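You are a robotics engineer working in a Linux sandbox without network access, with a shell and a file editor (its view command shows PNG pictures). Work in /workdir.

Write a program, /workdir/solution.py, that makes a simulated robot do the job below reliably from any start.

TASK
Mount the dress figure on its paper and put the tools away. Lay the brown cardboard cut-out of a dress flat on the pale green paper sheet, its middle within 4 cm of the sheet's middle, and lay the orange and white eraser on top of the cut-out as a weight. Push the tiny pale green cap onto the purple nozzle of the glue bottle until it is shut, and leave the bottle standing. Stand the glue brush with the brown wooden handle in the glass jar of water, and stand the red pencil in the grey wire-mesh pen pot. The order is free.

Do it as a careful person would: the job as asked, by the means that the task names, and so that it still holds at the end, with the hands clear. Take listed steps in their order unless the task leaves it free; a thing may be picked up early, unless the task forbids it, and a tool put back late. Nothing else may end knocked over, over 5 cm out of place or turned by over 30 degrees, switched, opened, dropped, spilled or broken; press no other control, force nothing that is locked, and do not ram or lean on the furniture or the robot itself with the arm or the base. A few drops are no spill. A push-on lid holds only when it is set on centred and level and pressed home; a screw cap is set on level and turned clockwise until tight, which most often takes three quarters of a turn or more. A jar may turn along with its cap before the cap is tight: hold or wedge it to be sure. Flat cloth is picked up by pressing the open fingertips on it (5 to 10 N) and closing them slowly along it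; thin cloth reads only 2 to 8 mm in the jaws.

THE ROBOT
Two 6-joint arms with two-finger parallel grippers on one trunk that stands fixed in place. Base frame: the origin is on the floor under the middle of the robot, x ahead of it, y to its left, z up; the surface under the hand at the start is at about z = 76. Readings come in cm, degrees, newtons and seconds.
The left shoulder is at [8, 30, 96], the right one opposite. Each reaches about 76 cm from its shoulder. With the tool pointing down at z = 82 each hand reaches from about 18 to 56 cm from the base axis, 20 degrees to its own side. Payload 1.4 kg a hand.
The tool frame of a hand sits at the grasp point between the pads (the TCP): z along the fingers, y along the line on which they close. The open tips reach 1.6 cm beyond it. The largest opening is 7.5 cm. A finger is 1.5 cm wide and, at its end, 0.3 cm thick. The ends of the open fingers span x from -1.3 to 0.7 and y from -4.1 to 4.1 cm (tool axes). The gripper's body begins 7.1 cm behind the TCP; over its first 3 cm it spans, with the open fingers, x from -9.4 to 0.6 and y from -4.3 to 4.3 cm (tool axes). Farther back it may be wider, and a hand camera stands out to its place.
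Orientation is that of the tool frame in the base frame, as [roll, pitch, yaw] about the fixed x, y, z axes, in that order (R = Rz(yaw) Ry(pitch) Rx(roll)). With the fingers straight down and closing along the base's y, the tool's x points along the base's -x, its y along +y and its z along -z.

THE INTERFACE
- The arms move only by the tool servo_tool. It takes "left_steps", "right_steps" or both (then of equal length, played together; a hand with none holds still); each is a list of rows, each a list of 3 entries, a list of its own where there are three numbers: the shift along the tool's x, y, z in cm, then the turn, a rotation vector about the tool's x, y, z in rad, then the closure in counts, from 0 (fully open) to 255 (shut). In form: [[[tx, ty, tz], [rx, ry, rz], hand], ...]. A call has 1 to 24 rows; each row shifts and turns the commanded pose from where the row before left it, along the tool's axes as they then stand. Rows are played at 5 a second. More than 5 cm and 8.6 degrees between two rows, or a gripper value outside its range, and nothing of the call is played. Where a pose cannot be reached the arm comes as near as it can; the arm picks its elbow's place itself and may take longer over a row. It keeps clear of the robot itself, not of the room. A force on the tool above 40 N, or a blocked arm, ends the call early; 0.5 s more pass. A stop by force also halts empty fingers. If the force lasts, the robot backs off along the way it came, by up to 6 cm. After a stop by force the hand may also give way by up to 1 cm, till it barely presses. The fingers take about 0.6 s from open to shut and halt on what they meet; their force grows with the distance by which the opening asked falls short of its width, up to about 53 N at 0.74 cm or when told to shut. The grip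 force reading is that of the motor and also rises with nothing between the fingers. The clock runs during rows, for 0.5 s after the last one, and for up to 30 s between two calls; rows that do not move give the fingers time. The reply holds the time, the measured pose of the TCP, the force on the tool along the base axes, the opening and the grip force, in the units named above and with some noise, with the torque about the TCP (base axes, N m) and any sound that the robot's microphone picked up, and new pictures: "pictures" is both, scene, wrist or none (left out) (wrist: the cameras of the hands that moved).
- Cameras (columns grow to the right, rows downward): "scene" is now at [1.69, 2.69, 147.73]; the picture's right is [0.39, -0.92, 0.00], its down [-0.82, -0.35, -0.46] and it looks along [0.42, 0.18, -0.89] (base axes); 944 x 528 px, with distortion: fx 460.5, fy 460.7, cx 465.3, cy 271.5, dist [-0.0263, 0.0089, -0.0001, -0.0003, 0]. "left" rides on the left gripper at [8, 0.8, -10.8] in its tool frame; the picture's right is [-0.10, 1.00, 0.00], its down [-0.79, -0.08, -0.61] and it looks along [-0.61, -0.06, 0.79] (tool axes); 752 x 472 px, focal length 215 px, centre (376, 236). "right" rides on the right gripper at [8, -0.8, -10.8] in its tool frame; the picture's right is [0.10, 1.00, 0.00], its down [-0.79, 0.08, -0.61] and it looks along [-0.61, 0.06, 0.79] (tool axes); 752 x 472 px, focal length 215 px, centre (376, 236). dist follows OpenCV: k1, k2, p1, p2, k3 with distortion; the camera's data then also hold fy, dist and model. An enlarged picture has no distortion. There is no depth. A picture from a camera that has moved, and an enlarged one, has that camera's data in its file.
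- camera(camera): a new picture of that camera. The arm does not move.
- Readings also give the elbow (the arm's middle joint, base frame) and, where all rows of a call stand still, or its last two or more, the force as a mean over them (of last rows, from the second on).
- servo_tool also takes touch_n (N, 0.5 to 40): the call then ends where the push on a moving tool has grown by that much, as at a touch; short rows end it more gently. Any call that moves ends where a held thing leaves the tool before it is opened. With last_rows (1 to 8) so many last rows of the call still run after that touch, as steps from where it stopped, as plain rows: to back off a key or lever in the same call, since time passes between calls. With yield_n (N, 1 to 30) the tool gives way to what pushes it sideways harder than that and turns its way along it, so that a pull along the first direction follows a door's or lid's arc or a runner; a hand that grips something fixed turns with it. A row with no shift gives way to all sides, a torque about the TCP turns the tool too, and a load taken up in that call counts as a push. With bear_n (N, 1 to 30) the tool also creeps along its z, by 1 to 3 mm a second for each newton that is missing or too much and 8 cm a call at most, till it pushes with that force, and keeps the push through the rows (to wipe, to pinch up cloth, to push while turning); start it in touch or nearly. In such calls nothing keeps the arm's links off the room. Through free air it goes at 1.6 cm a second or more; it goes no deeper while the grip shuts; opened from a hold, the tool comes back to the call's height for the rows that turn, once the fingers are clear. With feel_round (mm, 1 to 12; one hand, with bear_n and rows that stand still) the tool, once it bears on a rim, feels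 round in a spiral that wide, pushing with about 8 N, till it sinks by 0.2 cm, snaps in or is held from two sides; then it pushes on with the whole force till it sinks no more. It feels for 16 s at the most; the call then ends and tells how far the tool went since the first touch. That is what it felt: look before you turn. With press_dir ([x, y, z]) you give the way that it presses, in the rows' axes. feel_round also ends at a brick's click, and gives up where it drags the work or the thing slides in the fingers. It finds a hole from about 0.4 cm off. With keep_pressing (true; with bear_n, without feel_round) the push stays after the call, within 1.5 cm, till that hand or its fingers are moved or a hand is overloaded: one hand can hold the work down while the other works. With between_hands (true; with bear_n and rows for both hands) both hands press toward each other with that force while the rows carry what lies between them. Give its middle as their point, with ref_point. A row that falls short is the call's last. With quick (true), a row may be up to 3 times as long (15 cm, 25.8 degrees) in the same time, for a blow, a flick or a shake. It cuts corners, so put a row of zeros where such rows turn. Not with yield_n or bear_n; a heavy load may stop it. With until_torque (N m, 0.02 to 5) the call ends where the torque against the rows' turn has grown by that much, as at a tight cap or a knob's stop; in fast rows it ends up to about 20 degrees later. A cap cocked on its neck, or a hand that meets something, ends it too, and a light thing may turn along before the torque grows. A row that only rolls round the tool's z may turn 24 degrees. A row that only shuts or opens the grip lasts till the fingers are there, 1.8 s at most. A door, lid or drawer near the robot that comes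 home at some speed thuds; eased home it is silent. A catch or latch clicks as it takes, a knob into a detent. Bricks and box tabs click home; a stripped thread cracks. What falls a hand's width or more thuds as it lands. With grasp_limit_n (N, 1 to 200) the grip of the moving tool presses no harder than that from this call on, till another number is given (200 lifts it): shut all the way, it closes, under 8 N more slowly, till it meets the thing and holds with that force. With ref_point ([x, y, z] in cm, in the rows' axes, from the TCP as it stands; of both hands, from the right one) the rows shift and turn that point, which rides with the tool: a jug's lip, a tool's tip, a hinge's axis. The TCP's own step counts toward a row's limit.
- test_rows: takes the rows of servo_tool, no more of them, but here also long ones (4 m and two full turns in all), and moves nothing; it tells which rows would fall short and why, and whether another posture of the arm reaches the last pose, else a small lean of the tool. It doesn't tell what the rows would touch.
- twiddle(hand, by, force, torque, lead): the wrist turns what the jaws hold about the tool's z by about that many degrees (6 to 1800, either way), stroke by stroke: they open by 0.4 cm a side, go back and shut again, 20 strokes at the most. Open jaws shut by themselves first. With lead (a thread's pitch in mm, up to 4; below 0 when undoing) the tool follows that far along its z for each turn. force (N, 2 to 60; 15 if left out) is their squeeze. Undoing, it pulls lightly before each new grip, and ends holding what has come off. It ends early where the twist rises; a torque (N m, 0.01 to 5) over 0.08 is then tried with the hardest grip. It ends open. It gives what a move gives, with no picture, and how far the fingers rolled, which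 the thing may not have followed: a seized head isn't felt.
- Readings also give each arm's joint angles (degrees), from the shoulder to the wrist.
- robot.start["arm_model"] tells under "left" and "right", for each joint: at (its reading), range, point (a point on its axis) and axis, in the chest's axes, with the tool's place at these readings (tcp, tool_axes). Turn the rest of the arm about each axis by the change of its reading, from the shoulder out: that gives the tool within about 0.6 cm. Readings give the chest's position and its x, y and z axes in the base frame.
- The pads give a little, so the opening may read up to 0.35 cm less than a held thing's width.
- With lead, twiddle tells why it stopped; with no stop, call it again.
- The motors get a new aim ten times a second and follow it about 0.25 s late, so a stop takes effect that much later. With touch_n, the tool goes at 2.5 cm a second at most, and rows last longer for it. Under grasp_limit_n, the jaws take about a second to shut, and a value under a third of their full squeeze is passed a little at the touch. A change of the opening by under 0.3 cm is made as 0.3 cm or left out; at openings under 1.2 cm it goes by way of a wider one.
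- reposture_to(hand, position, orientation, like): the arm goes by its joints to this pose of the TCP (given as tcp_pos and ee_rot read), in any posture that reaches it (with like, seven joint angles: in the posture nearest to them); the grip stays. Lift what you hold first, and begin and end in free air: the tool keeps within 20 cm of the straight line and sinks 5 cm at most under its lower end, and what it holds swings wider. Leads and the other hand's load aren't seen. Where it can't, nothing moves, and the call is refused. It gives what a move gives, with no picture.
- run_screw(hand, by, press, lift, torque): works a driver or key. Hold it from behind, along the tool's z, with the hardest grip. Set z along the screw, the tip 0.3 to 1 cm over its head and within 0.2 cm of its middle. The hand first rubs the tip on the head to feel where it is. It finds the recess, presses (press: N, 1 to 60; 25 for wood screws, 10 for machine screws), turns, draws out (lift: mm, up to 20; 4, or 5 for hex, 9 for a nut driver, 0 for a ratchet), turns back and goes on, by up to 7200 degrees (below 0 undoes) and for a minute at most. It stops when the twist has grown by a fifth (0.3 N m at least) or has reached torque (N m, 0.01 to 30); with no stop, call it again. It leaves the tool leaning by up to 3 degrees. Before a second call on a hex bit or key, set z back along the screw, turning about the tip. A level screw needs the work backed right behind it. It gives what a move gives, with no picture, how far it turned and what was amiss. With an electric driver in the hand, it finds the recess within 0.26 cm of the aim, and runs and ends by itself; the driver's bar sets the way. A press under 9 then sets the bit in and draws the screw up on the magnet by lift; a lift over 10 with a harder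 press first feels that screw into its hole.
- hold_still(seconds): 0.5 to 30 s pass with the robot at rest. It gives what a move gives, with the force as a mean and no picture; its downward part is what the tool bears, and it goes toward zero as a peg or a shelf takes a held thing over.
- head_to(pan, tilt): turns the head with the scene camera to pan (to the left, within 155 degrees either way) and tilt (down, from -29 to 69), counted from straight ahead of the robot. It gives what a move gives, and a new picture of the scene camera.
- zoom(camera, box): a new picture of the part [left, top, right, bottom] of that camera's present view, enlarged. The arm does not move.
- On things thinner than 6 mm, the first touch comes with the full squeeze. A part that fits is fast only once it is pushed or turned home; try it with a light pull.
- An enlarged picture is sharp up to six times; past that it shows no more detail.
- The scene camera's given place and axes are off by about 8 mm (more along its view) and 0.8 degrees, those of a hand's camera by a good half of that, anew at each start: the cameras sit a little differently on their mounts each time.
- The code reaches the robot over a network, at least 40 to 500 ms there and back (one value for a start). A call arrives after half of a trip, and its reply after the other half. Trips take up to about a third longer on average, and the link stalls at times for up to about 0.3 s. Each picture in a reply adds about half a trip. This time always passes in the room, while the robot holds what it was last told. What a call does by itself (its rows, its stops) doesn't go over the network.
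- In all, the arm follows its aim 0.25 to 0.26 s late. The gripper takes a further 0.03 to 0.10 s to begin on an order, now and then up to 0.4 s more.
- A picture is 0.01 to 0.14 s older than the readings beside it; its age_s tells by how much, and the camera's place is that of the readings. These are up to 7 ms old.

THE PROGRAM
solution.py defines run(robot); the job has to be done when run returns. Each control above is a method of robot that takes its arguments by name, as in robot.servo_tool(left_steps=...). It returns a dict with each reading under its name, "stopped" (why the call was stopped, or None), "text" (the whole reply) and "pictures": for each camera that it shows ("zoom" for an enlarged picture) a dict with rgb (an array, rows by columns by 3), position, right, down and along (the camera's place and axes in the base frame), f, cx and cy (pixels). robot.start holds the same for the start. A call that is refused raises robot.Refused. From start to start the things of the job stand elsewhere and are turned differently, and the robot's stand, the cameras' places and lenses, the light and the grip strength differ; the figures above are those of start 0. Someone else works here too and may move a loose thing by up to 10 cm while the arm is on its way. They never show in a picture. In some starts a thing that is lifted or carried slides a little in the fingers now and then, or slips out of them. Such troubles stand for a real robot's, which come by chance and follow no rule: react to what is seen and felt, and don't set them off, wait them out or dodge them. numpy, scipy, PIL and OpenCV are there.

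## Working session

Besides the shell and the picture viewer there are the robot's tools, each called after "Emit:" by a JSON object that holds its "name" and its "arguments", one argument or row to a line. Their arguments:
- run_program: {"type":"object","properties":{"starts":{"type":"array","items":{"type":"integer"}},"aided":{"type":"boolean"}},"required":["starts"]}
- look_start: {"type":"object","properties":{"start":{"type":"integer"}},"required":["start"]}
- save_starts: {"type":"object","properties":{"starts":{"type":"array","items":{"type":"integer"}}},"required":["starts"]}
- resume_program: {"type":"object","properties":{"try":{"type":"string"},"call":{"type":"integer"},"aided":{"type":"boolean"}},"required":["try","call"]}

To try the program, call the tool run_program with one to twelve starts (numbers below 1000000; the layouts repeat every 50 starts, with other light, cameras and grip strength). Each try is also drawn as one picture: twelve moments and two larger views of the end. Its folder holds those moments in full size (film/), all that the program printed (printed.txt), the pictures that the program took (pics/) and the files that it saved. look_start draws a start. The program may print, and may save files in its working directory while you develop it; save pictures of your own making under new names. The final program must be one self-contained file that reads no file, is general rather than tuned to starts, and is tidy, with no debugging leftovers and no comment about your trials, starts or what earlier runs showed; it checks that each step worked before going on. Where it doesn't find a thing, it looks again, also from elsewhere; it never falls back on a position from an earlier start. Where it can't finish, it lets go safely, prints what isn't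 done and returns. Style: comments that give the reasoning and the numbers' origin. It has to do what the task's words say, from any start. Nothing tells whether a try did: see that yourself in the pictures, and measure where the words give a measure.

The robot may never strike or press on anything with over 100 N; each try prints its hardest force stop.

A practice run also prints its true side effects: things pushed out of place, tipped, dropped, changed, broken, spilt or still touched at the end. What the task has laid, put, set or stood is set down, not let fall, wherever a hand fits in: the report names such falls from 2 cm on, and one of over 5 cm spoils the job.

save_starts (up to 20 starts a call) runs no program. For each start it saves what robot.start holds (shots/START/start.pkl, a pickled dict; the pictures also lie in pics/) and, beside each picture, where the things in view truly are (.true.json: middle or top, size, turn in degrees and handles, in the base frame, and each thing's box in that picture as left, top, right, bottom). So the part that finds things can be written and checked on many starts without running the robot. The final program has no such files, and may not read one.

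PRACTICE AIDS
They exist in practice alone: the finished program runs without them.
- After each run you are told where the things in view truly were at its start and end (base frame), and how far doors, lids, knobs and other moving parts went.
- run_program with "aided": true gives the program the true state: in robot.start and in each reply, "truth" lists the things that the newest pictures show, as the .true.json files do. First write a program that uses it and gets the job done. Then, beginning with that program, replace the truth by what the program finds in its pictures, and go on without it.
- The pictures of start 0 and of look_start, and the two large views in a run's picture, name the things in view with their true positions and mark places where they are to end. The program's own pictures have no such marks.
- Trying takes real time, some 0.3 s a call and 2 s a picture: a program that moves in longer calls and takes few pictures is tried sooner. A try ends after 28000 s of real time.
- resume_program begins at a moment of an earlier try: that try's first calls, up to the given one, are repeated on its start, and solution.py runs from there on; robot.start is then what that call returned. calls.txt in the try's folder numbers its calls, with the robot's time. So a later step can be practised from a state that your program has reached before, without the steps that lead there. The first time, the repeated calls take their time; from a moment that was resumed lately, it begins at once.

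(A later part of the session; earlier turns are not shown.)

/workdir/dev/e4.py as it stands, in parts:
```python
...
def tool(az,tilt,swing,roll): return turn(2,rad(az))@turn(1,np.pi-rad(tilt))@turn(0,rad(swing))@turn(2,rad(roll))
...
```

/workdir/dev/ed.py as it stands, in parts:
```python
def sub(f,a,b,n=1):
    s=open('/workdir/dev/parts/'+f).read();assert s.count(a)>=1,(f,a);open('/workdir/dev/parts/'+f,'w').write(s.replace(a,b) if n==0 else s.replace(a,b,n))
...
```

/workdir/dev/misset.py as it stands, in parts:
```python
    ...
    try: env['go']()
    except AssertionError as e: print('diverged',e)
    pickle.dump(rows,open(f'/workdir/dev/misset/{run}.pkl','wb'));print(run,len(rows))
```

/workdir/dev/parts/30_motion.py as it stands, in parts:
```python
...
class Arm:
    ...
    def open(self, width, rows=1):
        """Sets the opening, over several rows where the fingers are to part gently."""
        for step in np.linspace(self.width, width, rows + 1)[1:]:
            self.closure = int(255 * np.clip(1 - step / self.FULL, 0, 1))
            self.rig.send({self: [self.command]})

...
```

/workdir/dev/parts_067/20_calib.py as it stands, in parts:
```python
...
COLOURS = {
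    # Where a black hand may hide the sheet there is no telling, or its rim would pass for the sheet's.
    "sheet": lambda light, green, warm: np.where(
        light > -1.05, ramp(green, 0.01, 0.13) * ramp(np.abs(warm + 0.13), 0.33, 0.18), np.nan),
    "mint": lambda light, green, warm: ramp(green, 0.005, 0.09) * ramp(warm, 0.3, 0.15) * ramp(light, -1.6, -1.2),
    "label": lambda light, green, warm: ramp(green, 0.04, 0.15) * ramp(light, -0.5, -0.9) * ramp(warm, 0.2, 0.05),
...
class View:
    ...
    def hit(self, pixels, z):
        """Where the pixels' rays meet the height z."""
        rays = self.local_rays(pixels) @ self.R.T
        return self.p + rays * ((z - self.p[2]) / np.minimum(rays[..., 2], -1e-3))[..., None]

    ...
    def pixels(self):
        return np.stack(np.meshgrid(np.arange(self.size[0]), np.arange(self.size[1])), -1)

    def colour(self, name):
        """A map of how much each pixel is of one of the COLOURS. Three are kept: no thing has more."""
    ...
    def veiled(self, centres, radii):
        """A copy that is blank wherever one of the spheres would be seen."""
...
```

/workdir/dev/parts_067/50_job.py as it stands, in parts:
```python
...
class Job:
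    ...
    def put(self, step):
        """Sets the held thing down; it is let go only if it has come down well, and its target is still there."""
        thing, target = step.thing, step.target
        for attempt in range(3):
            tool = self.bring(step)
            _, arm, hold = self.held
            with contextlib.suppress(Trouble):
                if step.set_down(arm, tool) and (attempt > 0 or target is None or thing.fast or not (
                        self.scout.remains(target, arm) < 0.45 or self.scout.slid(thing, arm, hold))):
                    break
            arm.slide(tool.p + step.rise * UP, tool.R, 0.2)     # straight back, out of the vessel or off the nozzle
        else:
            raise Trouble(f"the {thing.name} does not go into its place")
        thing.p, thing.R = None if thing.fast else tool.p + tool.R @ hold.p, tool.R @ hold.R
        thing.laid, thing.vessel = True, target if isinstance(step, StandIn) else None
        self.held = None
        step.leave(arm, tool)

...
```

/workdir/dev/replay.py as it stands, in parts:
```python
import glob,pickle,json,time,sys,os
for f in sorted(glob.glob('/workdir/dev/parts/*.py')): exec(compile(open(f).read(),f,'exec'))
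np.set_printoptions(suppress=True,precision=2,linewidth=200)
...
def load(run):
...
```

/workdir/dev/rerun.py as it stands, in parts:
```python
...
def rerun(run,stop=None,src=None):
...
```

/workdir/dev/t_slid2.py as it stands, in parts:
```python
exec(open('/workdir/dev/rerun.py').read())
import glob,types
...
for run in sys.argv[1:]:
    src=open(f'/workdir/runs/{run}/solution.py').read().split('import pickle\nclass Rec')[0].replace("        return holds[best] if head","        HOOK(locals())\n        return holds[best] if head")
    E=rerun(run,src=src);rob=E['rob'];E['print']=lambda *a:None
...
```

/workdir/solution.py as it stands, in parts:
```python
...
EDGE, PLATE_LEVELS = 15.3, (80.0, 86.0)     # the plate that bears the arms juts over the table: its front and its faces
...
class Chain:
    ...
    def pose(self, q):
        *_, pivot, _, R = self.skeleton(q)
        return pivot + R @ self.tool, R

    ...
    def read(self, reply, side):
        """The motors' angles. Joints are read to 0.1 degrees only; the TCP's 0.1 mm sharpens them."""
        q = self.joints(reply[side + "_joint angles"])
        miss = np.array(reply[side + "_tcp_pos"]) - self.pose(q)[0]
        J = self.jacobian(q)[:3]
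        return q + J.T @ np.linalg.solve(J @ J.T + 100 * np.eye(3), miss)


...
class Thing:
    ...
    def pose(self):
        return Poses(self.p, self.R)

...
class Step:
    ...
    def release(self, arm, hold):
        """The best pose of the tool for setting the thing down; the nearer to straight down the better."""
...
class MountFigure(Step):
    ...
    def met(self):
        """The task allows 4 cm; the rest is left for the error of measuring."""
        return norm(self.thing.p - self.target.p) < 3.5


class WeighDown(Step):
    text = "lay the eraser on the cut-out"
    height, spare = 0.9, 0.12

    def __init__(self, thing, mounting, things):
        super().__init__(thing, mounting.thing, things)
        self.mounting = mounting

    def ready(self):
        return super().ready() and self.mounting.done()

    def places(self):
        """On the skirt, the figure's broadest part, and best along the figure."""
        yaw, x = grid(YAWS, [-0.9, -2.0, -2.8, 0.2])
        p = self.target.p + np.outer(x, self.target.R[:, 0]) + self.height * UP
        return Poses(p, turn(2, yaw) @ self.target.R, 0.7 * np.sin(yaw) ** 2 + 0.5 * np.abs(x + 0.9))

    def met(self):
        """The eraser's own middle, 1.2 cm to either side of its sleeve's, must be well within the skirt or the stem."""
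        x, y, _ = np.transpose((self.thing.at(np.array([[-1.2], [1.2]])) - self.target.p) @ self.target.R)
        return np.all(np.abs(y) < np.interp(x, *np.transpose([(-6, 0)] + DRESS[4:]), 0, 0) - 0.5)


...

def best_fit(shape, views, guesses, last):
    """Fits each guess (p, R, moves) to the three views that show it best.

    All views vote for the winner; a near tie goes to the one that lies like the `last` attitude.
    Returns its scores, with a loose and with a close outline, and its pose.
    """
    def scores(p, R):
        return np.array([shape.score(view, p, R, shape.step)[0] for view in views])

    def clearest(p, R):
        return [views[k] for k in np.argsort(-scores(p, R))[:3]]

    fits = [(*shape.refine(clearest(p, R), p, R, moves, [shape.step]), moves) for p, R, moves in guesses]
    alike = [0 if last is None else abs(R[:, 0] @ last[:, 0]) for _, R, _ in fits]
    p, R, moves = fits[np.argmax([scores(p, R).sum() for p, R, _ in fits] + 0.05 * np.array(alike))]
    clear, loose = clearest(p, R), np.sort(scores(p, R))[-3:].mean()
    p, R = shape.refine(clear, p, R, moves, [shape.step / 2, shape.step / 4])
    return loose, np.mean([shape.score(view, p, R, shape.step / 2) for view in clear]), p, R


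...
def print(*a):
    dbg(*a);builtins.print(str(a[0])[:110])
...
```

```bash
cd /workdir; cat dev/parts/25_see.py; cat > dev/t_er29.py <<'E'
import pickle,cv2,numpy as np
tiles=[]
for run,i in (('071_start579',111),('071_start479',106),('070_start629',95),('070_start579',102),('070_start479',96),('070_start429',115)):
    log=pickle.load(open(f'/workdir/runs/{run}/log.pkl','rb'))
    j=max(k for k in range(min(i+1,len(log))) if 'scene' in log[k][2].get('pictures',{}))
    im=log[j][2]['pictures']['scene']['rgb'][...,::-1]
    c=cv2.resize(np.ascontiguousarray(im[380:460,570:690]),(600,400),interpolation=cv2.INTER_CUBIC)
    cv2.putText(c,f'{run} {j}',(5,22),0,0.7,(0,0,255),2);tiles.append(c)
cv2.imwrite('/workdir/dev/er29.png',np.vstack([np.hstack(tiles[:3]),np.hstack(tiles[3:])]))
E
python3 dev/t_er29.py
```

```text
# ---------------------------------------------------------------- finding things

class Edge:
    """Points on the border of a patch of one colour, with their outward normals.

    An edge that faces away from the camera is seen `rise` higher (the top of a side wall).
    `depth` is how far inward from each point the patch has its middle.
    """

    def __init__(self, colour, weight, points, normals, depth, rise=0.0):
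        self.colour, self.weight, self.rise = colour, weight, rise
        self.points, self.normals = np.float32(points), np.float32(normals)
        self.depth = np.float32(np.broadcast_to(depth, len(points)))


def slab(colour, profile, low, high, count):
    """The edge of a flat thing, symmetric about its x axis; `profile` lists (x, half width)."""
    half = np.array(profile, float)
    loop = np.vstack([half, half[::-1] * [1, -1], half[:1]])
    length = np.r_[0, np.cumsum(norm(np.diff(loop, axis=0)))]
    at = (np.arange(count) + 0.5) / count * length[-1]
    here, ahead = (np.column_stack([np.interp(s, length, c) for c in loop.T] + [np.full(count, low)])
                   for s in (at, at + 0.01))
    return Edge(colour, 1.0, here, unit(np.cross(UP, ahead - here)), half[:, 1].max() / 2, high - low)


def sleeve(colour, x, y, z):
    """The edges of a block's sleeve, by its half sizes. Its ends are open, so only their top edges show."""
    along, side = grid(np.linspace(-x, x, 17)[1::2], [-1, 1])
    across, way = grid(np.linspace(-y, y, 9)[1::2], [-1, 1])
    return [Edge(colour, 2, np.column_stack([along, y * side, 0 * side - z]), np.outer(side, [0, 1, 0]), y / 2, 2 * z),
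            Edge(colour, 1, np.column_stack([x * way, across, 0 * way + z]), np.outer(way, [1, 0, 0]), y / 2)]


def arc(colour, weight, x, radius, middle, half=80, count=7, outward=1, depth=9.0, lip=0.0):
    """Part of a circle round a thing's x axis; angles are degrees from the side facing the camera.

    `lip` leans the normals along the axis, so that the edge also shows from the side.
    """
    out = turn(0, rad(middle + np.linspace(-half, half, count))) @ UP
    return Edge(colour, weight, radius * out + [x, 0, 0], unit(outward * out + [lip, 0, 0]), min(radius, depth))


def flanks(colour, weight, profile, count):
    """The two side lines of a round thing; `profile` lists (x, radius)."""
    stations, radii = np.transpose(profile)
    x, side = grid(np.linspace(stations[0], stations[-1], 2 * count + 1)[1::2], [-1, 1])
    radius = np.interp(x, stations, radii)
    return Edge(colour, weight, np.column_stack([x, radius * side, 0 * x]), np.outer(side, [0, 1, 0]), radius)


def end(colour, weight, x, outward):
    return Edge(colour, weight, [[x, 0, 0]], [[outward, 0, 0]], 1.0)


def cap_edges(x):
    """The cap, a cone 2.3 cm long, with its open rim at x."""
    rim, top = (x, 0.75), (x + 2.3, 0.52)
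    return [flanks("mint", 1, [rim, top], 4), arc("mint", 0.8, *rim, 0, lip=-0.7), arc("mint", 0.8, *top, 180, lip=0.7)]


class Shape:
    """What a thing looks like. Its x axis is its long one; round things spin on it to face a camera.

    On the table it has the attitude `rest`, its origin `level` above the top, and looks the same again
    after a turn by `symmetry` (0: any turn). The first edge's colour shows `core` above its origin,
    or `ring` to one side of that where something may lie on it.
    `bulk` lists cylinders (from x, to x, radius) that hold it. A score of `sure` is a clear sighting.
    """

    def __init__(self, edges, bulk, sure, symmetry=0.0, flat=False, rest=np.eye(3), level=0.0,
                 core=0.0, ring=0.0, step=0.5):
        self.edges, self.bulk, self.sure, self.flat = edges, bulk, sure, flat
        self.symmetry, self.rest, self.level, self.step = symmetry, rest, level, step
        self.cores = core * UP + np.unique(ring * heading(rad(np.arange(0, 360, 45))), axis=0)
        self.reach = max(norm((edge.points @ rest.T)[:, :2]).max() for edge in edges)
        self.stick, self.small = not flat and self.reach > 6, self.reach < 3
        self.turns = np.arange(0, symmetry, min(1.3 * step / self.reach, 0.3)) if symmetry else np.zeros(1)
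        self.slides = np.diag([1, 1, 1, 1, 1, 1 / self.reach])[[0, 1, 5] if symmetry else [0, 1]]

    def score(self, view, p, R, gap):
        """For each pose, the share of the outline that shows as a step in colour (1: all of it)."""
        p = np.reshape(p, (-1, 3))
        eye, R = view.p - p, np.broadcast_to(R, (len(p), 3, 3))
        if not self.flat:
            side = unit(np.cross(eye, R[..., 0])) * np.copysign(1, np.sum(eye * R[..., 0], -1, keepdims=True))
            R = np.stack([R[..., 0], side, np.cross(R[..., 0], side)], -1)
        axes, origin = np.float32(inverse(R) @ view.R), np.float32(-eye @ view.R)[:, None]
        total = 0.0
        for edge in self.edges:
            points, normals = edge.points @ axes + origin, edge.normals @ axes
            if edge.rise:
                points += edge.rise * axes[:, 2:] * (np.sum(points * normals, -1, keepdims=True) > 0)
            pairs = np.stack([points - np.minimum(gap, edge.depth)[:, None] * normals, points + gap * normals])
            inner, outer = sample(view.colour(edge.colour), view.image(pairs), np.nan)
            step = np.nan_to_num(inner - outer)
            soft = 0.08 if edge.colour == "grey" else 0.4      # glass and mesh are faint
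            # Of the sheet only a corner may show: then it is where it plainly is not that tells its long side.
            missing = 0.7 * (inner < 0.2) if edge.colour == "sheet" else 0
            total = total + edge.weight * np.mean((1 + soft) * step / (np.abs(step) + soft) - missing, -1)
        return total / sum(edge.weight for edge in self.edges)

    def shaft_score(self, view, places):
        """The score of a held stick, which the arm's sag may put up to 0.6 cm to either side.

        One that points at the camera would fit any spot of its colour, and so does not count.
        """
        across = np.cross(unit(places.p - view.p), places.R[..., 0])
        scores = [self.score(view, places.p + off * unit(across), places.R, 0.4) - 0.2 * off**2
                  for off in np.linspace(-0.6, 0.6, 7)]
        return np.max(scores, 0) * ramp(norm(across), 0.1, 0.4)

    def search(self, view, middle, radius, count=3):
        """The likeliest poses on the table within `radius` of `middle`, from one picture."""
        x, y = grid(*[np.arange(-radius, radius, self.step)] * 2)
        p = np.column_stack([x + middle[0], y + middle[1], np.full(len(x), TABLE + self.level)])
        shown = np.any(sample(view.colour(self.edges[0].colour), view.project(p[:, None] + self.cores)) > 0.3, 1)
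        p, Rs = p[shown & (np.hypot(x, y) < radius)], turn(2, self.turns) @ self.rest
        scores = np.array([self.score(view, p, R, self.step) for R in Rs] if len(p) else [[]])
        found = []
        while len(found) < count and scores.size and scores.max() > min(0.25, 0.7 * self.sure):
            k, i = np.unravel_index(scores.argmax(), scores.shape)
            found.append((p[i], Rs[k]))
            scores[:, norm(p - p[i]) < 3] = 0
        return found

    def refine(self, views, p, R, moves, gaps):
        """Climbs the score over `moves` (rows of shift and turn for a step of 1 cm), ever finer."""
        steps = np.transpose(grid(*[[0, -1, 1]] * len(moves))) @ moves
        for gap in gaps:
            for size in (gap, gap / 2, gap / 4):
                for _ in range(5):
                    ps, Rs = p + size * steps[:, :3], rot(size * steps[:, 3:]) @ R
                    best = sum(self.score(view, ps, Rs, gap) for view in views).argmax()
                    p, R = ps[best], Rs[best]
                    if best == 0:
                        break
        return p, R


# Sizes in cm, measured on enlarged pictures.
UPRIGHT = turn(1, -np.pi / 2)
DRESS = [(-8.6, 2.4), (-8.2, 2.35), (-7.65, 0.65), (-3.95, 0.65), (-3.8, 3.35), (-1.5, 3.25), (0.3, 2.7),
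         (1.75, 1.95), (2.85, 1.3), (4.5, 1.65), (6.2, 2.2), (6.95, 0.6), (8.0, 0.75), (8.6, 0.3)]
SHEET = 14.75, 10.5                     # half its length and width
SEAT, TIP = 10.9, 12.8                  # the heights of the shut cap's rim and of the nozzle's tip
BOTTLE = [flanks("purple", 1, [(9.3, 1.12), (10.5, 1.1)], 3), arc("purple", 1, 9.3, 1.12, 0),
          flanks("label", 0.8, [(2, 1.95), (6, 1.95)], 4)]
BOTTLE_BULK = [(0, 8.5, 2.0), (8.5, 10.5, 1.2), (10.5, 13.1, 0.6)]
SHAPES = {
    "sheet": Shape([slab("sheet", [(-SHEET[0], SHEET[1]), SHEET], 0.1, 0.1, 80)], [], 0.25, np.pi, True,
                   ring=10.0, step=1.5),
    "cut-out": Shape([slab("brown", DRESS, 0.2, 0.3, 56)], [], 0.55, 2 * np.pi, True, core=0.3, step=0.6),
    # Only the orange sleeve stands out; the white end juts 2.3 cm from one of its ends.
    "eraser": Shape(sleeve("orange", 1.9, 1.1, 0.6), [(-4.2, 4.2, 1.0)], 0.5, np.pi, True,
                    level=0.6, core=0.6, step=0.4),
    "pencil": Shape([flanks("red", 1, [(-6.7, 0.39), (6.7, 0.39)], 12), end("red", 0.1, -6.7, -1),
                     end("red", 0.1, 6.7, 1)], [(-8.8, 8.8, 0.4)], 0.6, np.pi, level=0.4),
    "brush": Shape([flanks("brown", 1, [(-9.2, 0.2), (-1, 0.55), (2, 0.58), (4.8, 0.48)], 10),
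                    flanks("brown", 0.3, [(7.1, 0.85), (9.2, 0.9)], 2), end("brown", 0.1, -9.2, -1),
                    end("brown", 0.1, 4.8, 1), end("brown", 0.1, 7.1, -1), end("brown", 0.1, 9.2, 1)],
                   [(-9.2, 9.2, 0.7)], 0.65, 2 * np.pi, level=0.6),
    "cap": Shape(cap_edges(0), [(0, 2.3, 0.75)], 0.65, rest=UPRIGHT, core=1.2, step=0.3),
    "fallen cap": Shape(cap_edges(0), [(0, 2.3, 0.75)], 0.76, 2 * np.pi, rest=turn(1, 0.1), level=0.75, step=0.3),
    "bottle": Shape(BOTTLE + [arc("purple", 0.7, 10.5, 1.1, 180),
                              flanks("purple", 0.5, [(11.6, 0.33), (TIP, 0.17)], 3)],
                    BOTTLE_BULK, 0.42, rest=UPRIGHT, core=10.0, step=0.4),
    "shut bottle": Shape(BOTTLE + cap_edges(SEAT), BOTTLE_BULK, 0.42, rest=UPRIGHT, core=10.2, ring=0.9, step=0.3),
    # The jar shows by the water in it, which stands 4.4 cm high, and by its rim.
    "jar": Shape([arc("grey", 1.5, 4.4, 3.2, 180, count=11), arc("grey", 0.7, 4.4, 3.2, 0, 50),
                  flanks("grey", 0.7, [(0.6, 3.3), (4.4, 3.3)], 4), arc("grey", 0.7, 0.4, 3.2, 0),
                  arc("grey", 1, 8.7, 3.3, 180, count=11, depth=0.2),
                  arc("grey", 0.7, 8.5, 2.9, 180, 60, outward=-1, depth=0.2)],
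                 [(0, 8.8, 3.5)], 0.47, rest=UPRIGHT, core=4.4, step=0.4),
    "pot": Shape([arc("grey", 1, 0.8, 4.1, 180), arc("grey", 1, 0.1, 4.15, 0),
                  flanks("grey", 1, [(1, 4.1), (9, 4.1)], 5), arc("grey", 1, 9.6, 4.15, 180, count=11, depth=0.2),
                  arc("grey", 1, 9.0, 3.8, 180, 60, outward=-1, depth=0.2),
                  arc("grey", 1, 9.4, 3.65, 0, 60, outward=-1, depth=0.2)],
                 [(0, 9.8, 4.1)], 0.5, rest=UPRIGHT, core=0.5, step=0.4),
}


class Thing:
    """A thing of the job, the shapes that it may take, and its shape and pose as last seen (None: lost)."""

    def __init__(self, *names):
        self.name, self.shapes = names[0], [SHAPES[name] for name in names]
        self.shape, self.p, self.R = self.shapes[0], None, None
        self.shown = np.inf             # its score in the head's picture when it was last found
        self.laid = False               # set down by a hand since it was last gripped, and not let fall
        self.vessel = None              # what it has been stood in
        self.fast = False               # snapped onto another thing, and so no longer followed

    @property
    def pose(self):
        return Poses(self.p, self.R)

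    @property
    def standing(self):
        return self.p is not None and self.shape.rest is UPRIGHT

    def at(self, x):
        return self.p + x * self.R[:, 0]

    def score(self, view):
        return self.shape.score(view, self.p, self.R, 0.5)[0]
```

View /workdir/dev/er29.png

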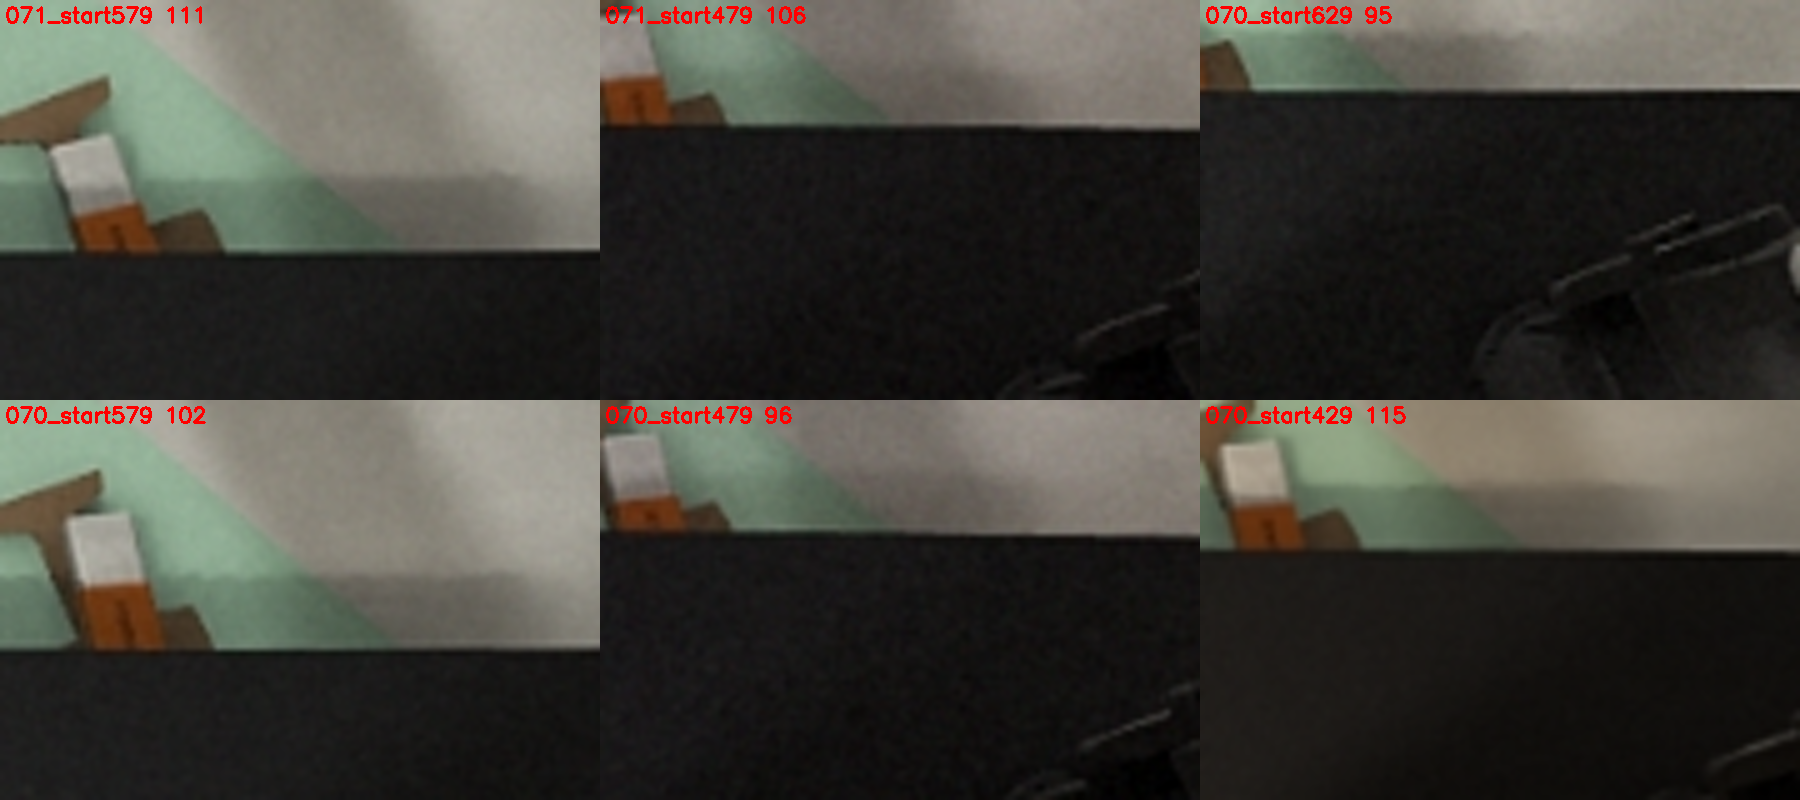

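```bash
cd /workdir; sed -n 1,150p dev/parts/20_calib.py; cat dev/rerun.py; cat dev/t_first.py | head -40
```

```text
# ---------------------------------------------------------------- pictures and calibration

def log_colours(rgb):
    """Three log levels for each pixel: lightness, green against red and blue, and red against blue."""
    red, green, blue = np.moveaxis(np.log(blur(rgb.astype(np.float32), 0.7) + 8), -1, 0)
    return np.stack([(red + green + blue) / 3, green - (red + blue) / 2, red - blue], -1)


def table_white(rgb, levels):
    """The white table's levels: it is the least green of what is bright, as the sheet is nearly as bright."""
    peak = rgb[::5, ::5].max(-1)
    bright = levels[::5, ::5][peak <= max(249, peak.min())]
    bright = bright[bright[:, 0] >= np.percentile(bright[:, 0], 65)]
    return np.median(bright[bright[:, 1] <= np.median(bright[:, 1])], 0)


# How much a pixel is of a colour, from its levels less the table's. Shadows change the lightness only.
COLOURS = {
    # Where a black hand may hide the sheet there is no telling, or its rim would pass for the sheet's.
    "sheet": lambda light, green, warm: np.where(
        light > -1.05, ramp(green, 0.01, 0.13) * ramp(np.abs(warm + 0.13), 0.33, 0.18), np.nan),
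    "mint": lambda light, green, warm: ramp(green, 0.005, 0.09) * ramp(warm, 0.3, 0.15) * ramp(light, -1.6, -1.2),
    "label": lambda light, green, warm: ramp(green, 0.04, 0.15) * ramp(light, -0.5, -0.9) * ramp(warm, 0.2, 0.05),
    # The blurred rim of a yellow thing is brown too, so nothing both warm and green may be near.
    "brown": lambda light, green, warm: (
        ramp(warm, 0.08, 0.45) * ramp(warm, 1.1, 0.8) * ramp(np.abs(green - 0.04), 0.2, 0.1)
        * ramp(cv2.dilate(np.minimum(green, warm / 3), np.ones((7, 7))), 0.2, 0.14)),
    # Glare pales orange to salmon, which is as warm as cardboard but less green.
    "orange": lambda light, green, warm: ramp(green, -0.22, -0.1) * np.maximum(
        ramp(warm, 0.45, 1.2), ramp(warm, 0.1, 0.4) * ramp(green, 0.0, -0.04)),
    "red": lambda light, green, warm: ramp(green, -0.03, -0.28) * ramp(warm, 0.1, 0.4),
    "purple": lambda light, green, warm: ramp(green, -0.02, -0.17) * ramp(warm, 0.3, 0.1) * ramp(light, -0.3, -0.8),
    # The collar's side mirrors the bottle's green shoulder, and is then only darker and less green than that.
    "collar": lambda light, green, warm: ramp(green, 0.05, -0.01) * ramp(light, -0.2, -0.6),
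    "grey": lambda light, green, warm: (ramp(light, 0.3, -1.1) * ramp(light, -2.0, -1.5)
                                        * ramp(np.hypot(2 * green, warm), 0.4, 0.22)),
    "bare": lambda light, green, warm: ((np.hypot(2 * green, warm) < 0.17) & (light > -0.8)
                                        & (blur(np.abs(light - blur(light, 3.0)), 1.5) < 0.04)),
}


class View:
    """A picture without distortion. `place` gives the camera's pose as now calibrated."""

    def __init__(self, picture, place, arm=None, white=None):
        self.rgb, self.place, self.arm = picture["rgb"], place, arm
        if arm:
            self.motors, self.sag = arm.motors, np.zeros(6)
        self.f = np.array([picture["f"], picture.get("fy", picture["f"])], float)
        self.c = np.array([picture["cx"], picture["cy"]], float)
        self.size = np.array(self.rgb.shape[1::-1])
        if np.any(picture.get("dist", 0)):
            K = np.array([[self.f[0], 0, self.c[0]], [0, self.f[1], self.c[1]], [0, 0, 1]])
            self.rgb = cv2.undistort(self.rgb, K, np.array(picture["dist"], float))
        self.levels, self.maps = log_colours(self.rgb), {}
        self.white = table_white(self.rgb, self.levels) if white is None else white
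        self.update()

    def update(self):
        self.p, self.R = self.place(self)

    def image(self, local):
        """The pixels of points given in the camera's axes."""
        return local[..., :2] / np.maximum(local[..., 2:], 1e-3) * self.f + self.c

    def project(self, points):
        return self.image((np.asarray(points) - self.p) @ self.R)

    def local_rays(self, pixels):
        xy = (np.asarray(pixels, float) - self.c) / self.f
        return np.concatenate([xy, np.ones_like(xy[..., :1])], -1)

    def hit(self, pixels, z):
        """Where the pixels' rays meet the height z."""
        rays = self.local_rays(pixels) @ self.R.T
        return self.p + rays * ((z - self.p[2]) / np.minimum(rays[..., 2], -1e-3))[..., None]

    def holds(self, pixels, margin=0):
        return np.all((pixels >= margin) & (pixels <= self.size - 1 - margin), -1)

    def pixels(self):
        return np.stack(np.meshgrid(np.arange(self.size[0]), np.arange(self.size[1])), -1)

    def colour(self, name):
        """A map of how much each pixel is of one of the COLOURS. Three are kept: no thing has more."""
        if name not in self.maps:
            self.maps = dict(list(self.maps.items())[-2:])
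            self.maps[name] = COLOURS[name](*np.moveaxis(self.levels - self.white, -1, 0)).astype(np.float32)
            if name == "sheet":         # nor behind the robot's plate, which may shine as brightly as the table
                behind = [self.hit(self.pixels(), z)[..., 0] < EDGE + 0.5 for z in PLATE_LEVELS]
                self.maps[name][np.any(behind, 0)] = np.nan
        return self.maps[name]

    def veiled(self, centres, radii):
        """A copy that is blank wherever one of the spheres would be seen."""
        blank = covered(unit(self.local_rays(self.pixels()[2::4, 2::4]) @ self.R.T), centres - self.p, radii)
        other = copy.copy(self)
        other.levels, other.maps = self.levels.copy(), {}
        other.levels[cv2.resize(np.uint8(blank), self.size.tolist()) > 0] = np.nan
        return other


def camera_pose(picture):
    u, _, vt = np.linalg.svd(np.column_stack([picture[k] for k in ("right", "down", "along")]))
    return np.array(picture["position"], float), u @ vt


def sample(image, pixels, border=0.0):
    """Bilinear samples of an image at an array of pixels of any shape."""
    flat = np.clip(pixels, -9999, 9999).reshape(-1, 2).astype(np.float32)
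    padded = np.resize(flat, (-(-len(flat) // 1024), 1024, 2))      # remap limits a side's length
    out = cv2.remap(image, padded, None, cv2.INTER_LINEAR, borderValue=(border,) * 4)
    return out.reshape((-1,) + image.shape[2:])[:len(flat)].reshape(pixels.shape[:-1] + image.shape[2:])


def blur(image, sigma):
    return cv2.GaussianBlur(image, (0, 0), sigma)


def texture(rgb):
    """Band-passed log colour, which the cameras' gains and casts drop out of."""
    level = np.log(rgb.astype(np.float32) + 25)
    return blur(level, 1.0) - blur(level, 4.0)


def fingertip(view, due):
    """The pixel of a fingertip due near `due`: the top of the dark wedge that rises from below."""
    offsets = np.stack(np.meshgrid(np.arange(-16, 16, 0.25), np.arange(-14, 24, 0.25)), -1)
    level = sample(view.rgb.mean(-1, dtype=np.float32), due + offsets)
    dark, light = np.percentile(level[-20:], 15), np.median(level[:30])
    labels, _ = ndimage.label(level < (dark + light) / 2)
    rows, columns = np.nonzero(labels == np.bincount(labels[-1], minlength=2)[1:].argmax() + 1)
    if light < 2 * dark or len(rows) == 0 or rows.min() == 0:
        return None
    top = rows < rows.min() + 6
    return due + offsets[rows.min(), 0] + [0.25 * columns[top].mean(), 0]


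class Calibration:
    """Finds where the hands and cameras truly are.

    The hands lie several degrees from their readings: each joint has an offset and each arm's
    base a shift. Corners seen by the scene camera are found again in the hands' pictures, and one
    bundle adjustment fits these errors, the cameras' mounts and the corners' heights to them.
    The fingertips, which a hand's camera always sees, tie its mount to the hand.
    """

    # x holds the scene camera's shift and turn, then for each arm six joint offsets, the base's shift
# replays a logged try through the code that ran it: env=rerun(run); hook; env['go']()
import pickle,os,sys,numpy as np
class End(BaseException): pass
class Play:
    class Refused(Exception): pass
    def __init__(s,log,stop): s.log=log;s.i=0;s.start=log[0][2];s.stop=stop or len(log)-1
    def __getattr__(s,n):
        def f(**k):
            if s.i>=s.stop: raise End
            s.i+=1;assert s.log[s.i][0]==n,(s.i,n,s.log[s.i][0]);return s.log[s.i][2]
        return f
def rerun(run,stop=None,src=None):
    np.set_printoptions(suppress=True,precision=2,linewidth=200)
    d=f'/workdir/runs/{run}';env={};s=src or open(d+'/solution.py').read().split('import pickle\nclass Rec')[0];exec(compile(s,'sol','exec'),env)
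    rob=env['rob']=Play(pickle.load(open(d+'/log.pkl','rb')),stop);job=env['job']=env['Job'](rob)
    def go():
        try: job.do()
        except End: pass
    env['go']=go;return env
# first review of logged runs through the present parts
exec(open('/workdir/dev/t_plan.py').read().split("if __name__")[0])
import multiprocessing as mp
cv2.setNumThreads(1)
exec(open('/workdir/dev/t_false.py').read().split("def one")[0].split("cv2.setNumThreads(1)")[1])
def one(run):
    rig,views=survey(run);W=world(int(run.split('start')[1])%50);job=Job(rig.robot);sc=Scout(rig,job.things);t0=time.process_time()
    def cal(): sc.scene=views[0];return views[1:]
    sc.calibrate=cal;sc.park=lambda:None;sc.peek=lambda *a:[];sc.sweep=lambda:views[1:];sc.review()
    e={t.name:(t.p-W[t.name].p)[:2] for t in job.things if t.p is not None and W[t.name].p is not None};m=np.median(list(e.values()),0)
    return run[14:]+' '+' '.join(f"{t.name[:3]}{'*'*(t.shape is not t.shapes[0])} {norm(e[t.name]-m):.1f}" if t.name in e else t.name+' NONE' for t in job.things)+f' {time.process_time()-t0:.0f}s'
if __name__=='__main__':
    runs=sorted(r for p in sys.argv[1].split(',') for r in glob.glob(f'/workdir/runs/{p}*') if os.path.exists(r+'/log.pkl'))
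    with mp.Pool(2) as P:
        for l in P.imap(one,runs): print(l,flush=True)
```

```bash
cd /workdir; python3 - <<'E'
exec(open('dev/ed.py').read())
sub('20_calib.py','''            self.maps[name] = COLOURS[name](*np.moveaxis(self.levels - self.white, -1, 0)).astype(np.float32)
            if name == "sheet":         # nor behind the robot's plate, which may shine as brightly as the table
                behind = [self.hit(self.pixels(), z)[..., 0] < EDGE + 0.5 for z in PLATE_LEVELS]
                self.maps[name][np.any(behind, 0)] = np.nan
        return self.maps[name]
''','''            light, green, warm = np.moveaxis(self.levels - self.white, -1, 0)
            self.maps[name] = COLOURS[name](light, green, warm).astype(np.float32)
            if name == "sheet":         # nor behind the robot's plate, which may shine as brightly as the table
                self.maps[name][self.plate(0.5)] = np.nan
            if name == "orange":        # the plate's black edge would pass for the end of a sleeve that it half hides
                black = ndimage.binary_dilation((light < -1.05) & (warm < 0.3), iterations=2)
                self.maps[name][black & self.plate(2.0)] = np.nan
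        return self.maps[name]

    def plate(self, margin):
        """The pixels that the robot's plate would cover, were it larger by the margin."""
        return np.any([self.hit(self.pixels(), z)[..., 0] < EDGE + margin for z in PLATE_LEVELS], 0)
''')
E
cat > dev/t_er29b.py <<'E'
exec(open('/workdir/dev/rerun.py').read())
import glob,multiprocessing as mp,cv2
cv2.setNumThreads(1)
new=''.join(open(f).read() for f in sorted(glob.glob('/workdir/dev/parts/*.py')))
def one(a):
    run,stop=a
    old=open(f'/workdir/runs/{run}/solution.py').read().split('import pickle\nclass Rec')[0]
    i,j=new.index('    def colour(self'),new.index('    def veiled(')
    src=old[:old.index('    def colour(self')]+new[i:j]+old[old.index('    def veiled('):]
    env=rerun(run,stop,src);job=env['job'];job.steps=job.steps[:2];out=[]
    if run.startswith('071'):
        def _rel(s,arm,hold):
            t=env['Step'].release(s,arm,hold);t.p=t.p-[1.0,0,0];return t
        env['WeighDown'].release=_rel
    bf=env['best_fit']
    def best_fit(shape,views,guesses,last):
        r=bf(shape,views,guesses,last)
        if shape is env['SHAPES']['eraser']: out.append(f"{env['rob'].i}: {r[0]:.2f}/{r[1]:.2f} {r[2]} from {job.weighing.thing.p}")
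        return r
    env['best_fit']=best_fit;env['print']=lambda *a:out.append(str(a))
    try: env['go']()
    except AssertionError as e: out.append('diverged '+str(e))
    return run+'\n  '+'\n  '.join(out)+f'\n  met {job.weighing.met()}'
if __name__=='__main__':
    with mp.Pool(3) as P:
        for l in P.imap(one,[('071_start579',111),('071_start479',106),('070_start629',95),('070_start579',102),('070_start479',96),('070_start429',115)]): print(l,flush=True)
E
nproc; time timeout 500 python3 dev/t_er29b.py
```

```text
2multiprocessing.pool.RemoteTraceback: 
"""
Traceback (most recent call last):
  File "/workdir/dev/t_er29b.py", line 23, in one
    return run+'\n  '+'\n  '.join(out)+f'\n  met {job.weighing.met()}'
                                                  ~~~~~~~~~~~~~~~~^^
  File "sol", line 1314, in met
  File "sol", line 697, in at
TypeError: unsupported operand type(s) for +: 'NoneType' and 'float'
"""

The above exception was the direct cause of the following exception:

Traceback (most recent call last):
  File "/workdir/dev/t_er29b.py", line 26, in <module>
    for l in P.imap(one,[('071_start579',111),('071_start479',106),('070_start629',95),('070_start579',102),('070_start479',96),('070_start429',115)]): print(l,flush=True)
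             ~~~~~~^^^^^^^^^^^^^^^^^^^^^^^^^^^^^^^^^^^^^^^^^^^^^^^^^^^^^^^^^^^^^^^^^^^^^^^^^^^^^^^^^^^^^^^^^^^^^^^^^^^^^^^^^^^^^^^^^^^^^^^^^^^^^^^^^^^
TypeError: unsupported operand type(s) for +: 'NoneType' and 'float'

real	0m53.807s
user	1m44.044s
sys	0m2.078s
```

```bash
cd /workdir; sed -i 's/met {job.weighing.met()}/met {job.weighing.thing.p is not None and job.weighing.met()}/; s/mp.Pool(3)/mp.Pool(2)/' dev/t_er29b.py; time timeout 500 python3 dev/t_er29b.py
```

```text
071_start579
  21: 0.96/0.89 [ 39.67 -48.38  76.6 ] from None
  76: 1.00/1.00 [ 39.47 -48.45  76.6 ] from [ 39.67 -48.38  76.6 ]
  111: 0.30/0.24 [ 16.17 -21.02  76.95] from [ 14.97 -20.84  76.95]
  met False
071_start479
  21: 0.93/0.86 [ 39.8  -48.43  76.6 ] from None
  73: 1.00/1.00 [ 39.65 -48.58  76.6 ] from [ 39.8  -48.43  76.6 ]
  106: 0.38/0.27 [ 16.74 -20.35  76.95] from [ 15.44 -20.83  76.95]
  ('Done: all five steps are checked.',)
  met True
070_start629
  21: 0.89/0.76 [ 39.45 -48.08  76.6 ] from None
  74: 1.00/1.00 [ 39.12 -48.3   76.6 ] from [ 39.45 -48.08  76.6 ]
  95: 0.49/0.39 [ 17.41 -20.68  76.6 ] from [ 16.41 -20.45  76.95]
  ('Done: all five steps are checked.',)
  met True
070_start579
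  21: 0.97/0.90 [ 39.65 -48.33  76.6 ] from None
  79: 1.00/1.00 [ 39.35 -48.5   76.6 ] from [ 39.65 -48.33  76.6 ]
  102: 0.33/0.28 [ 16.43 -20.9   76.95] from [ 16.23 -21.07  76.95]
  ('Done: all five steps are checked.',)
  met True
070_start479
  21: 0.93/0.86 [ 39.85 -48.5   76.6 ] from None
  73: 1.00/1.00 [ 39.72 -48.73  76.6 ] from [ 39.85 -48.5   76.6 ]
  96: 0.25/0.21 [ 16.32 -20.82  76.95] from [ 16.3  -21.    76.95]
  ('Done: all five steps are checked.',)
  met True
070_start429
  21: 0.92/0.86 [ 39.57 -48.55  76.6 ] from None
  ('Looking again: the jaws did not close on the cut-out',)
  91: 1.00/1.00 [ 39.37 -48.68  76.6 ] from [ 39.57 -48.55  76.6 ]
  115: 0.36/0.26 [ 16.43 -20.67  76.95] from [ 16.06 -20.94  76.95]
  ('Done: all five steps are checked.',)
  met True
real	1m49.689s
user	3m28.815s
sys	0m3.892s
```

```bash
cd /workdir; python3 - <<'E'
exec(open('dev/ed.py').read())
sub('50_job.py','''        thing.p, thing.R = None if thing.fast else tool.p + tool.R @ hold.p, tool.R @ hold.R
''','''        reached = np.r_[arm.pose[0][:2], tool.p[2]]     # the hand may have had to stay further from the plate
        thing.p, thing.R = None if thing.fast else reached + tool.R @ hold.p, tool.R @ hold.R
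''')
E
cat dev/parts/*.py > solution.py; cp solution.py dev/final_072.py; cp -r dev/parts dev/parts_072; python3 -c "import ast;ast.parse(open('solution.py').read())"; awk 'length>120' solution.py; python3 -m pyflakes solution.py 2>/dev/null; diff dev/final_067.py solution.py
```

```text
32a33,36
> class Balk(Trouble):
>     """The robot has cut a move short, as it keeps 1 cm from its own body."""
> 
> 
264c268,269
<             self.maps[name] = COLOURS[name](*np.moveaxis(self.levels - self.white, -1, 0)).astype(np.float32)
---
>             light, green, warm = np.moveaxis(self.levels - self.white, -1, 0)
>             self.maps[name] = COLOURS[name](light, green, warm).astype(np.float32)
266,267c271,274
<                 behind = [self.hit(self.pixels(), z)[..., 0] < EDGE + 0.5 for z in PLATE_LEVELS]
<                 self.maps[name][np.any(behind, 0)] = np.nan
---
>                 self.maps[name][self.plate(0.5)] = np.nan
>             if name == "orange":        # the plate's black edge would pass for the end of a sleeve that it half hides
>                 black = ndimage.binary_dilation((light < -1.05) & (warm < 0.3), iterations=2)
>                 self.maps[name][black & self.plate(2.0)] = np.nan
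269a277,280
>     def plate(self, margin):
>         """The pixels that the robot's plate would cover, were it larger by the margin."""
>         return np.any([self.hit(self.pixels(), z)[..., 0] < EDGE + margin for z in PLATE_LEVELS], 0)
> 
925a937,947
>     def move(self, way, pace, rest=0):
>         """Follows the joint waypoints that `way` gives for a shift of the goal.
> 
>         The robot judges the gap to its plate by readings that are some millimetres off, and by
>         commands that lead. Where it balks, the goal gives way, by steps that friction does not swallow.
>         """
>         for away in (0, 0.4, 0.8, 1.2):
>             with contextlib.suppress(Balk):
>                 return self.rig.send({self: self.commands(way(np.array([away, 0, 0])), pace)}, rest)
>         raise Trouble("the arm would meet the robot's body")
> 
927c949,950
<         self.rig.send({self: self.commands(space.route(self.q, q), pace)}, rest=1)
---
>         p, R = self.chain.pose(q)
>         self.move(lambda shift: space.route(self.q, self.reach(p + shift, R) if shift.any() else q), pace, rest=1)
937,939c960,961
<         p, now = self.pose
<         line = np.linspace(p, goal, 2 + int(norm(goal - p) / 1.5))[1:]
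<         self.rig.send({self: self.commands(self.reach(line, now if R is None else R), pace)})
---
>         R, count = self.pose[1] if R is None else R, 2 + int(norm(goal - self.pose[0]) / 1.5)
>         self.move(lambda shift: self.reach(np.linspace(self.pose[0], goal + shift, count)[1:], R), pace)
954,960c976,983
<         """Trims what friction leaves of the TCP's error, till it is within the two tolerances."""
<         for _ in range(4):
<             miss = goal - self.pose[0]
<             if abs(miss[2]) > upward:
<                 self.inch(goal)
<             elif norm(miss[:2]) > across:
<                 self.inch(goal - miss[2] * UP)
---
>         """Trims what friction leaves of the TCP's error, till it is within the two tolerances or the robot balks."""
>         with contextlib.suppress(Balk):
>             for _ in range(4):
>                 miss = goal - self.pose[0]
>                 if abs(miss[2]) > upward:
>                     self.inch(goal)
>                 elif norm(miss[:2]) > across:
>                     self.inch(goal - miss[2] * UP)
1036c1059,1060
<             raise Trouble(self.reply["stopped"] or "a pose was out of reach")
---
>             kind = Balk if "robot's body" in self.reply["text"] and not self.reply["stopped"] else Trouble
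>             raise kind(self.reply["stopped"] or "a pose was out of reach")
1905c1929,1930
<         thing.p, thing.R = None if thing.fast else tool.p + tool.R @ hold.p, tool.R @ hold.R
---
>         reached = np.r_[arm.pose[0][:2], tool.p[2]]     # the hand may have had to stay further from the plate
>         thing.p, thing.R = None if thing.fast else reached + tool.R @ hold.p, tool.R @ hold.R
```

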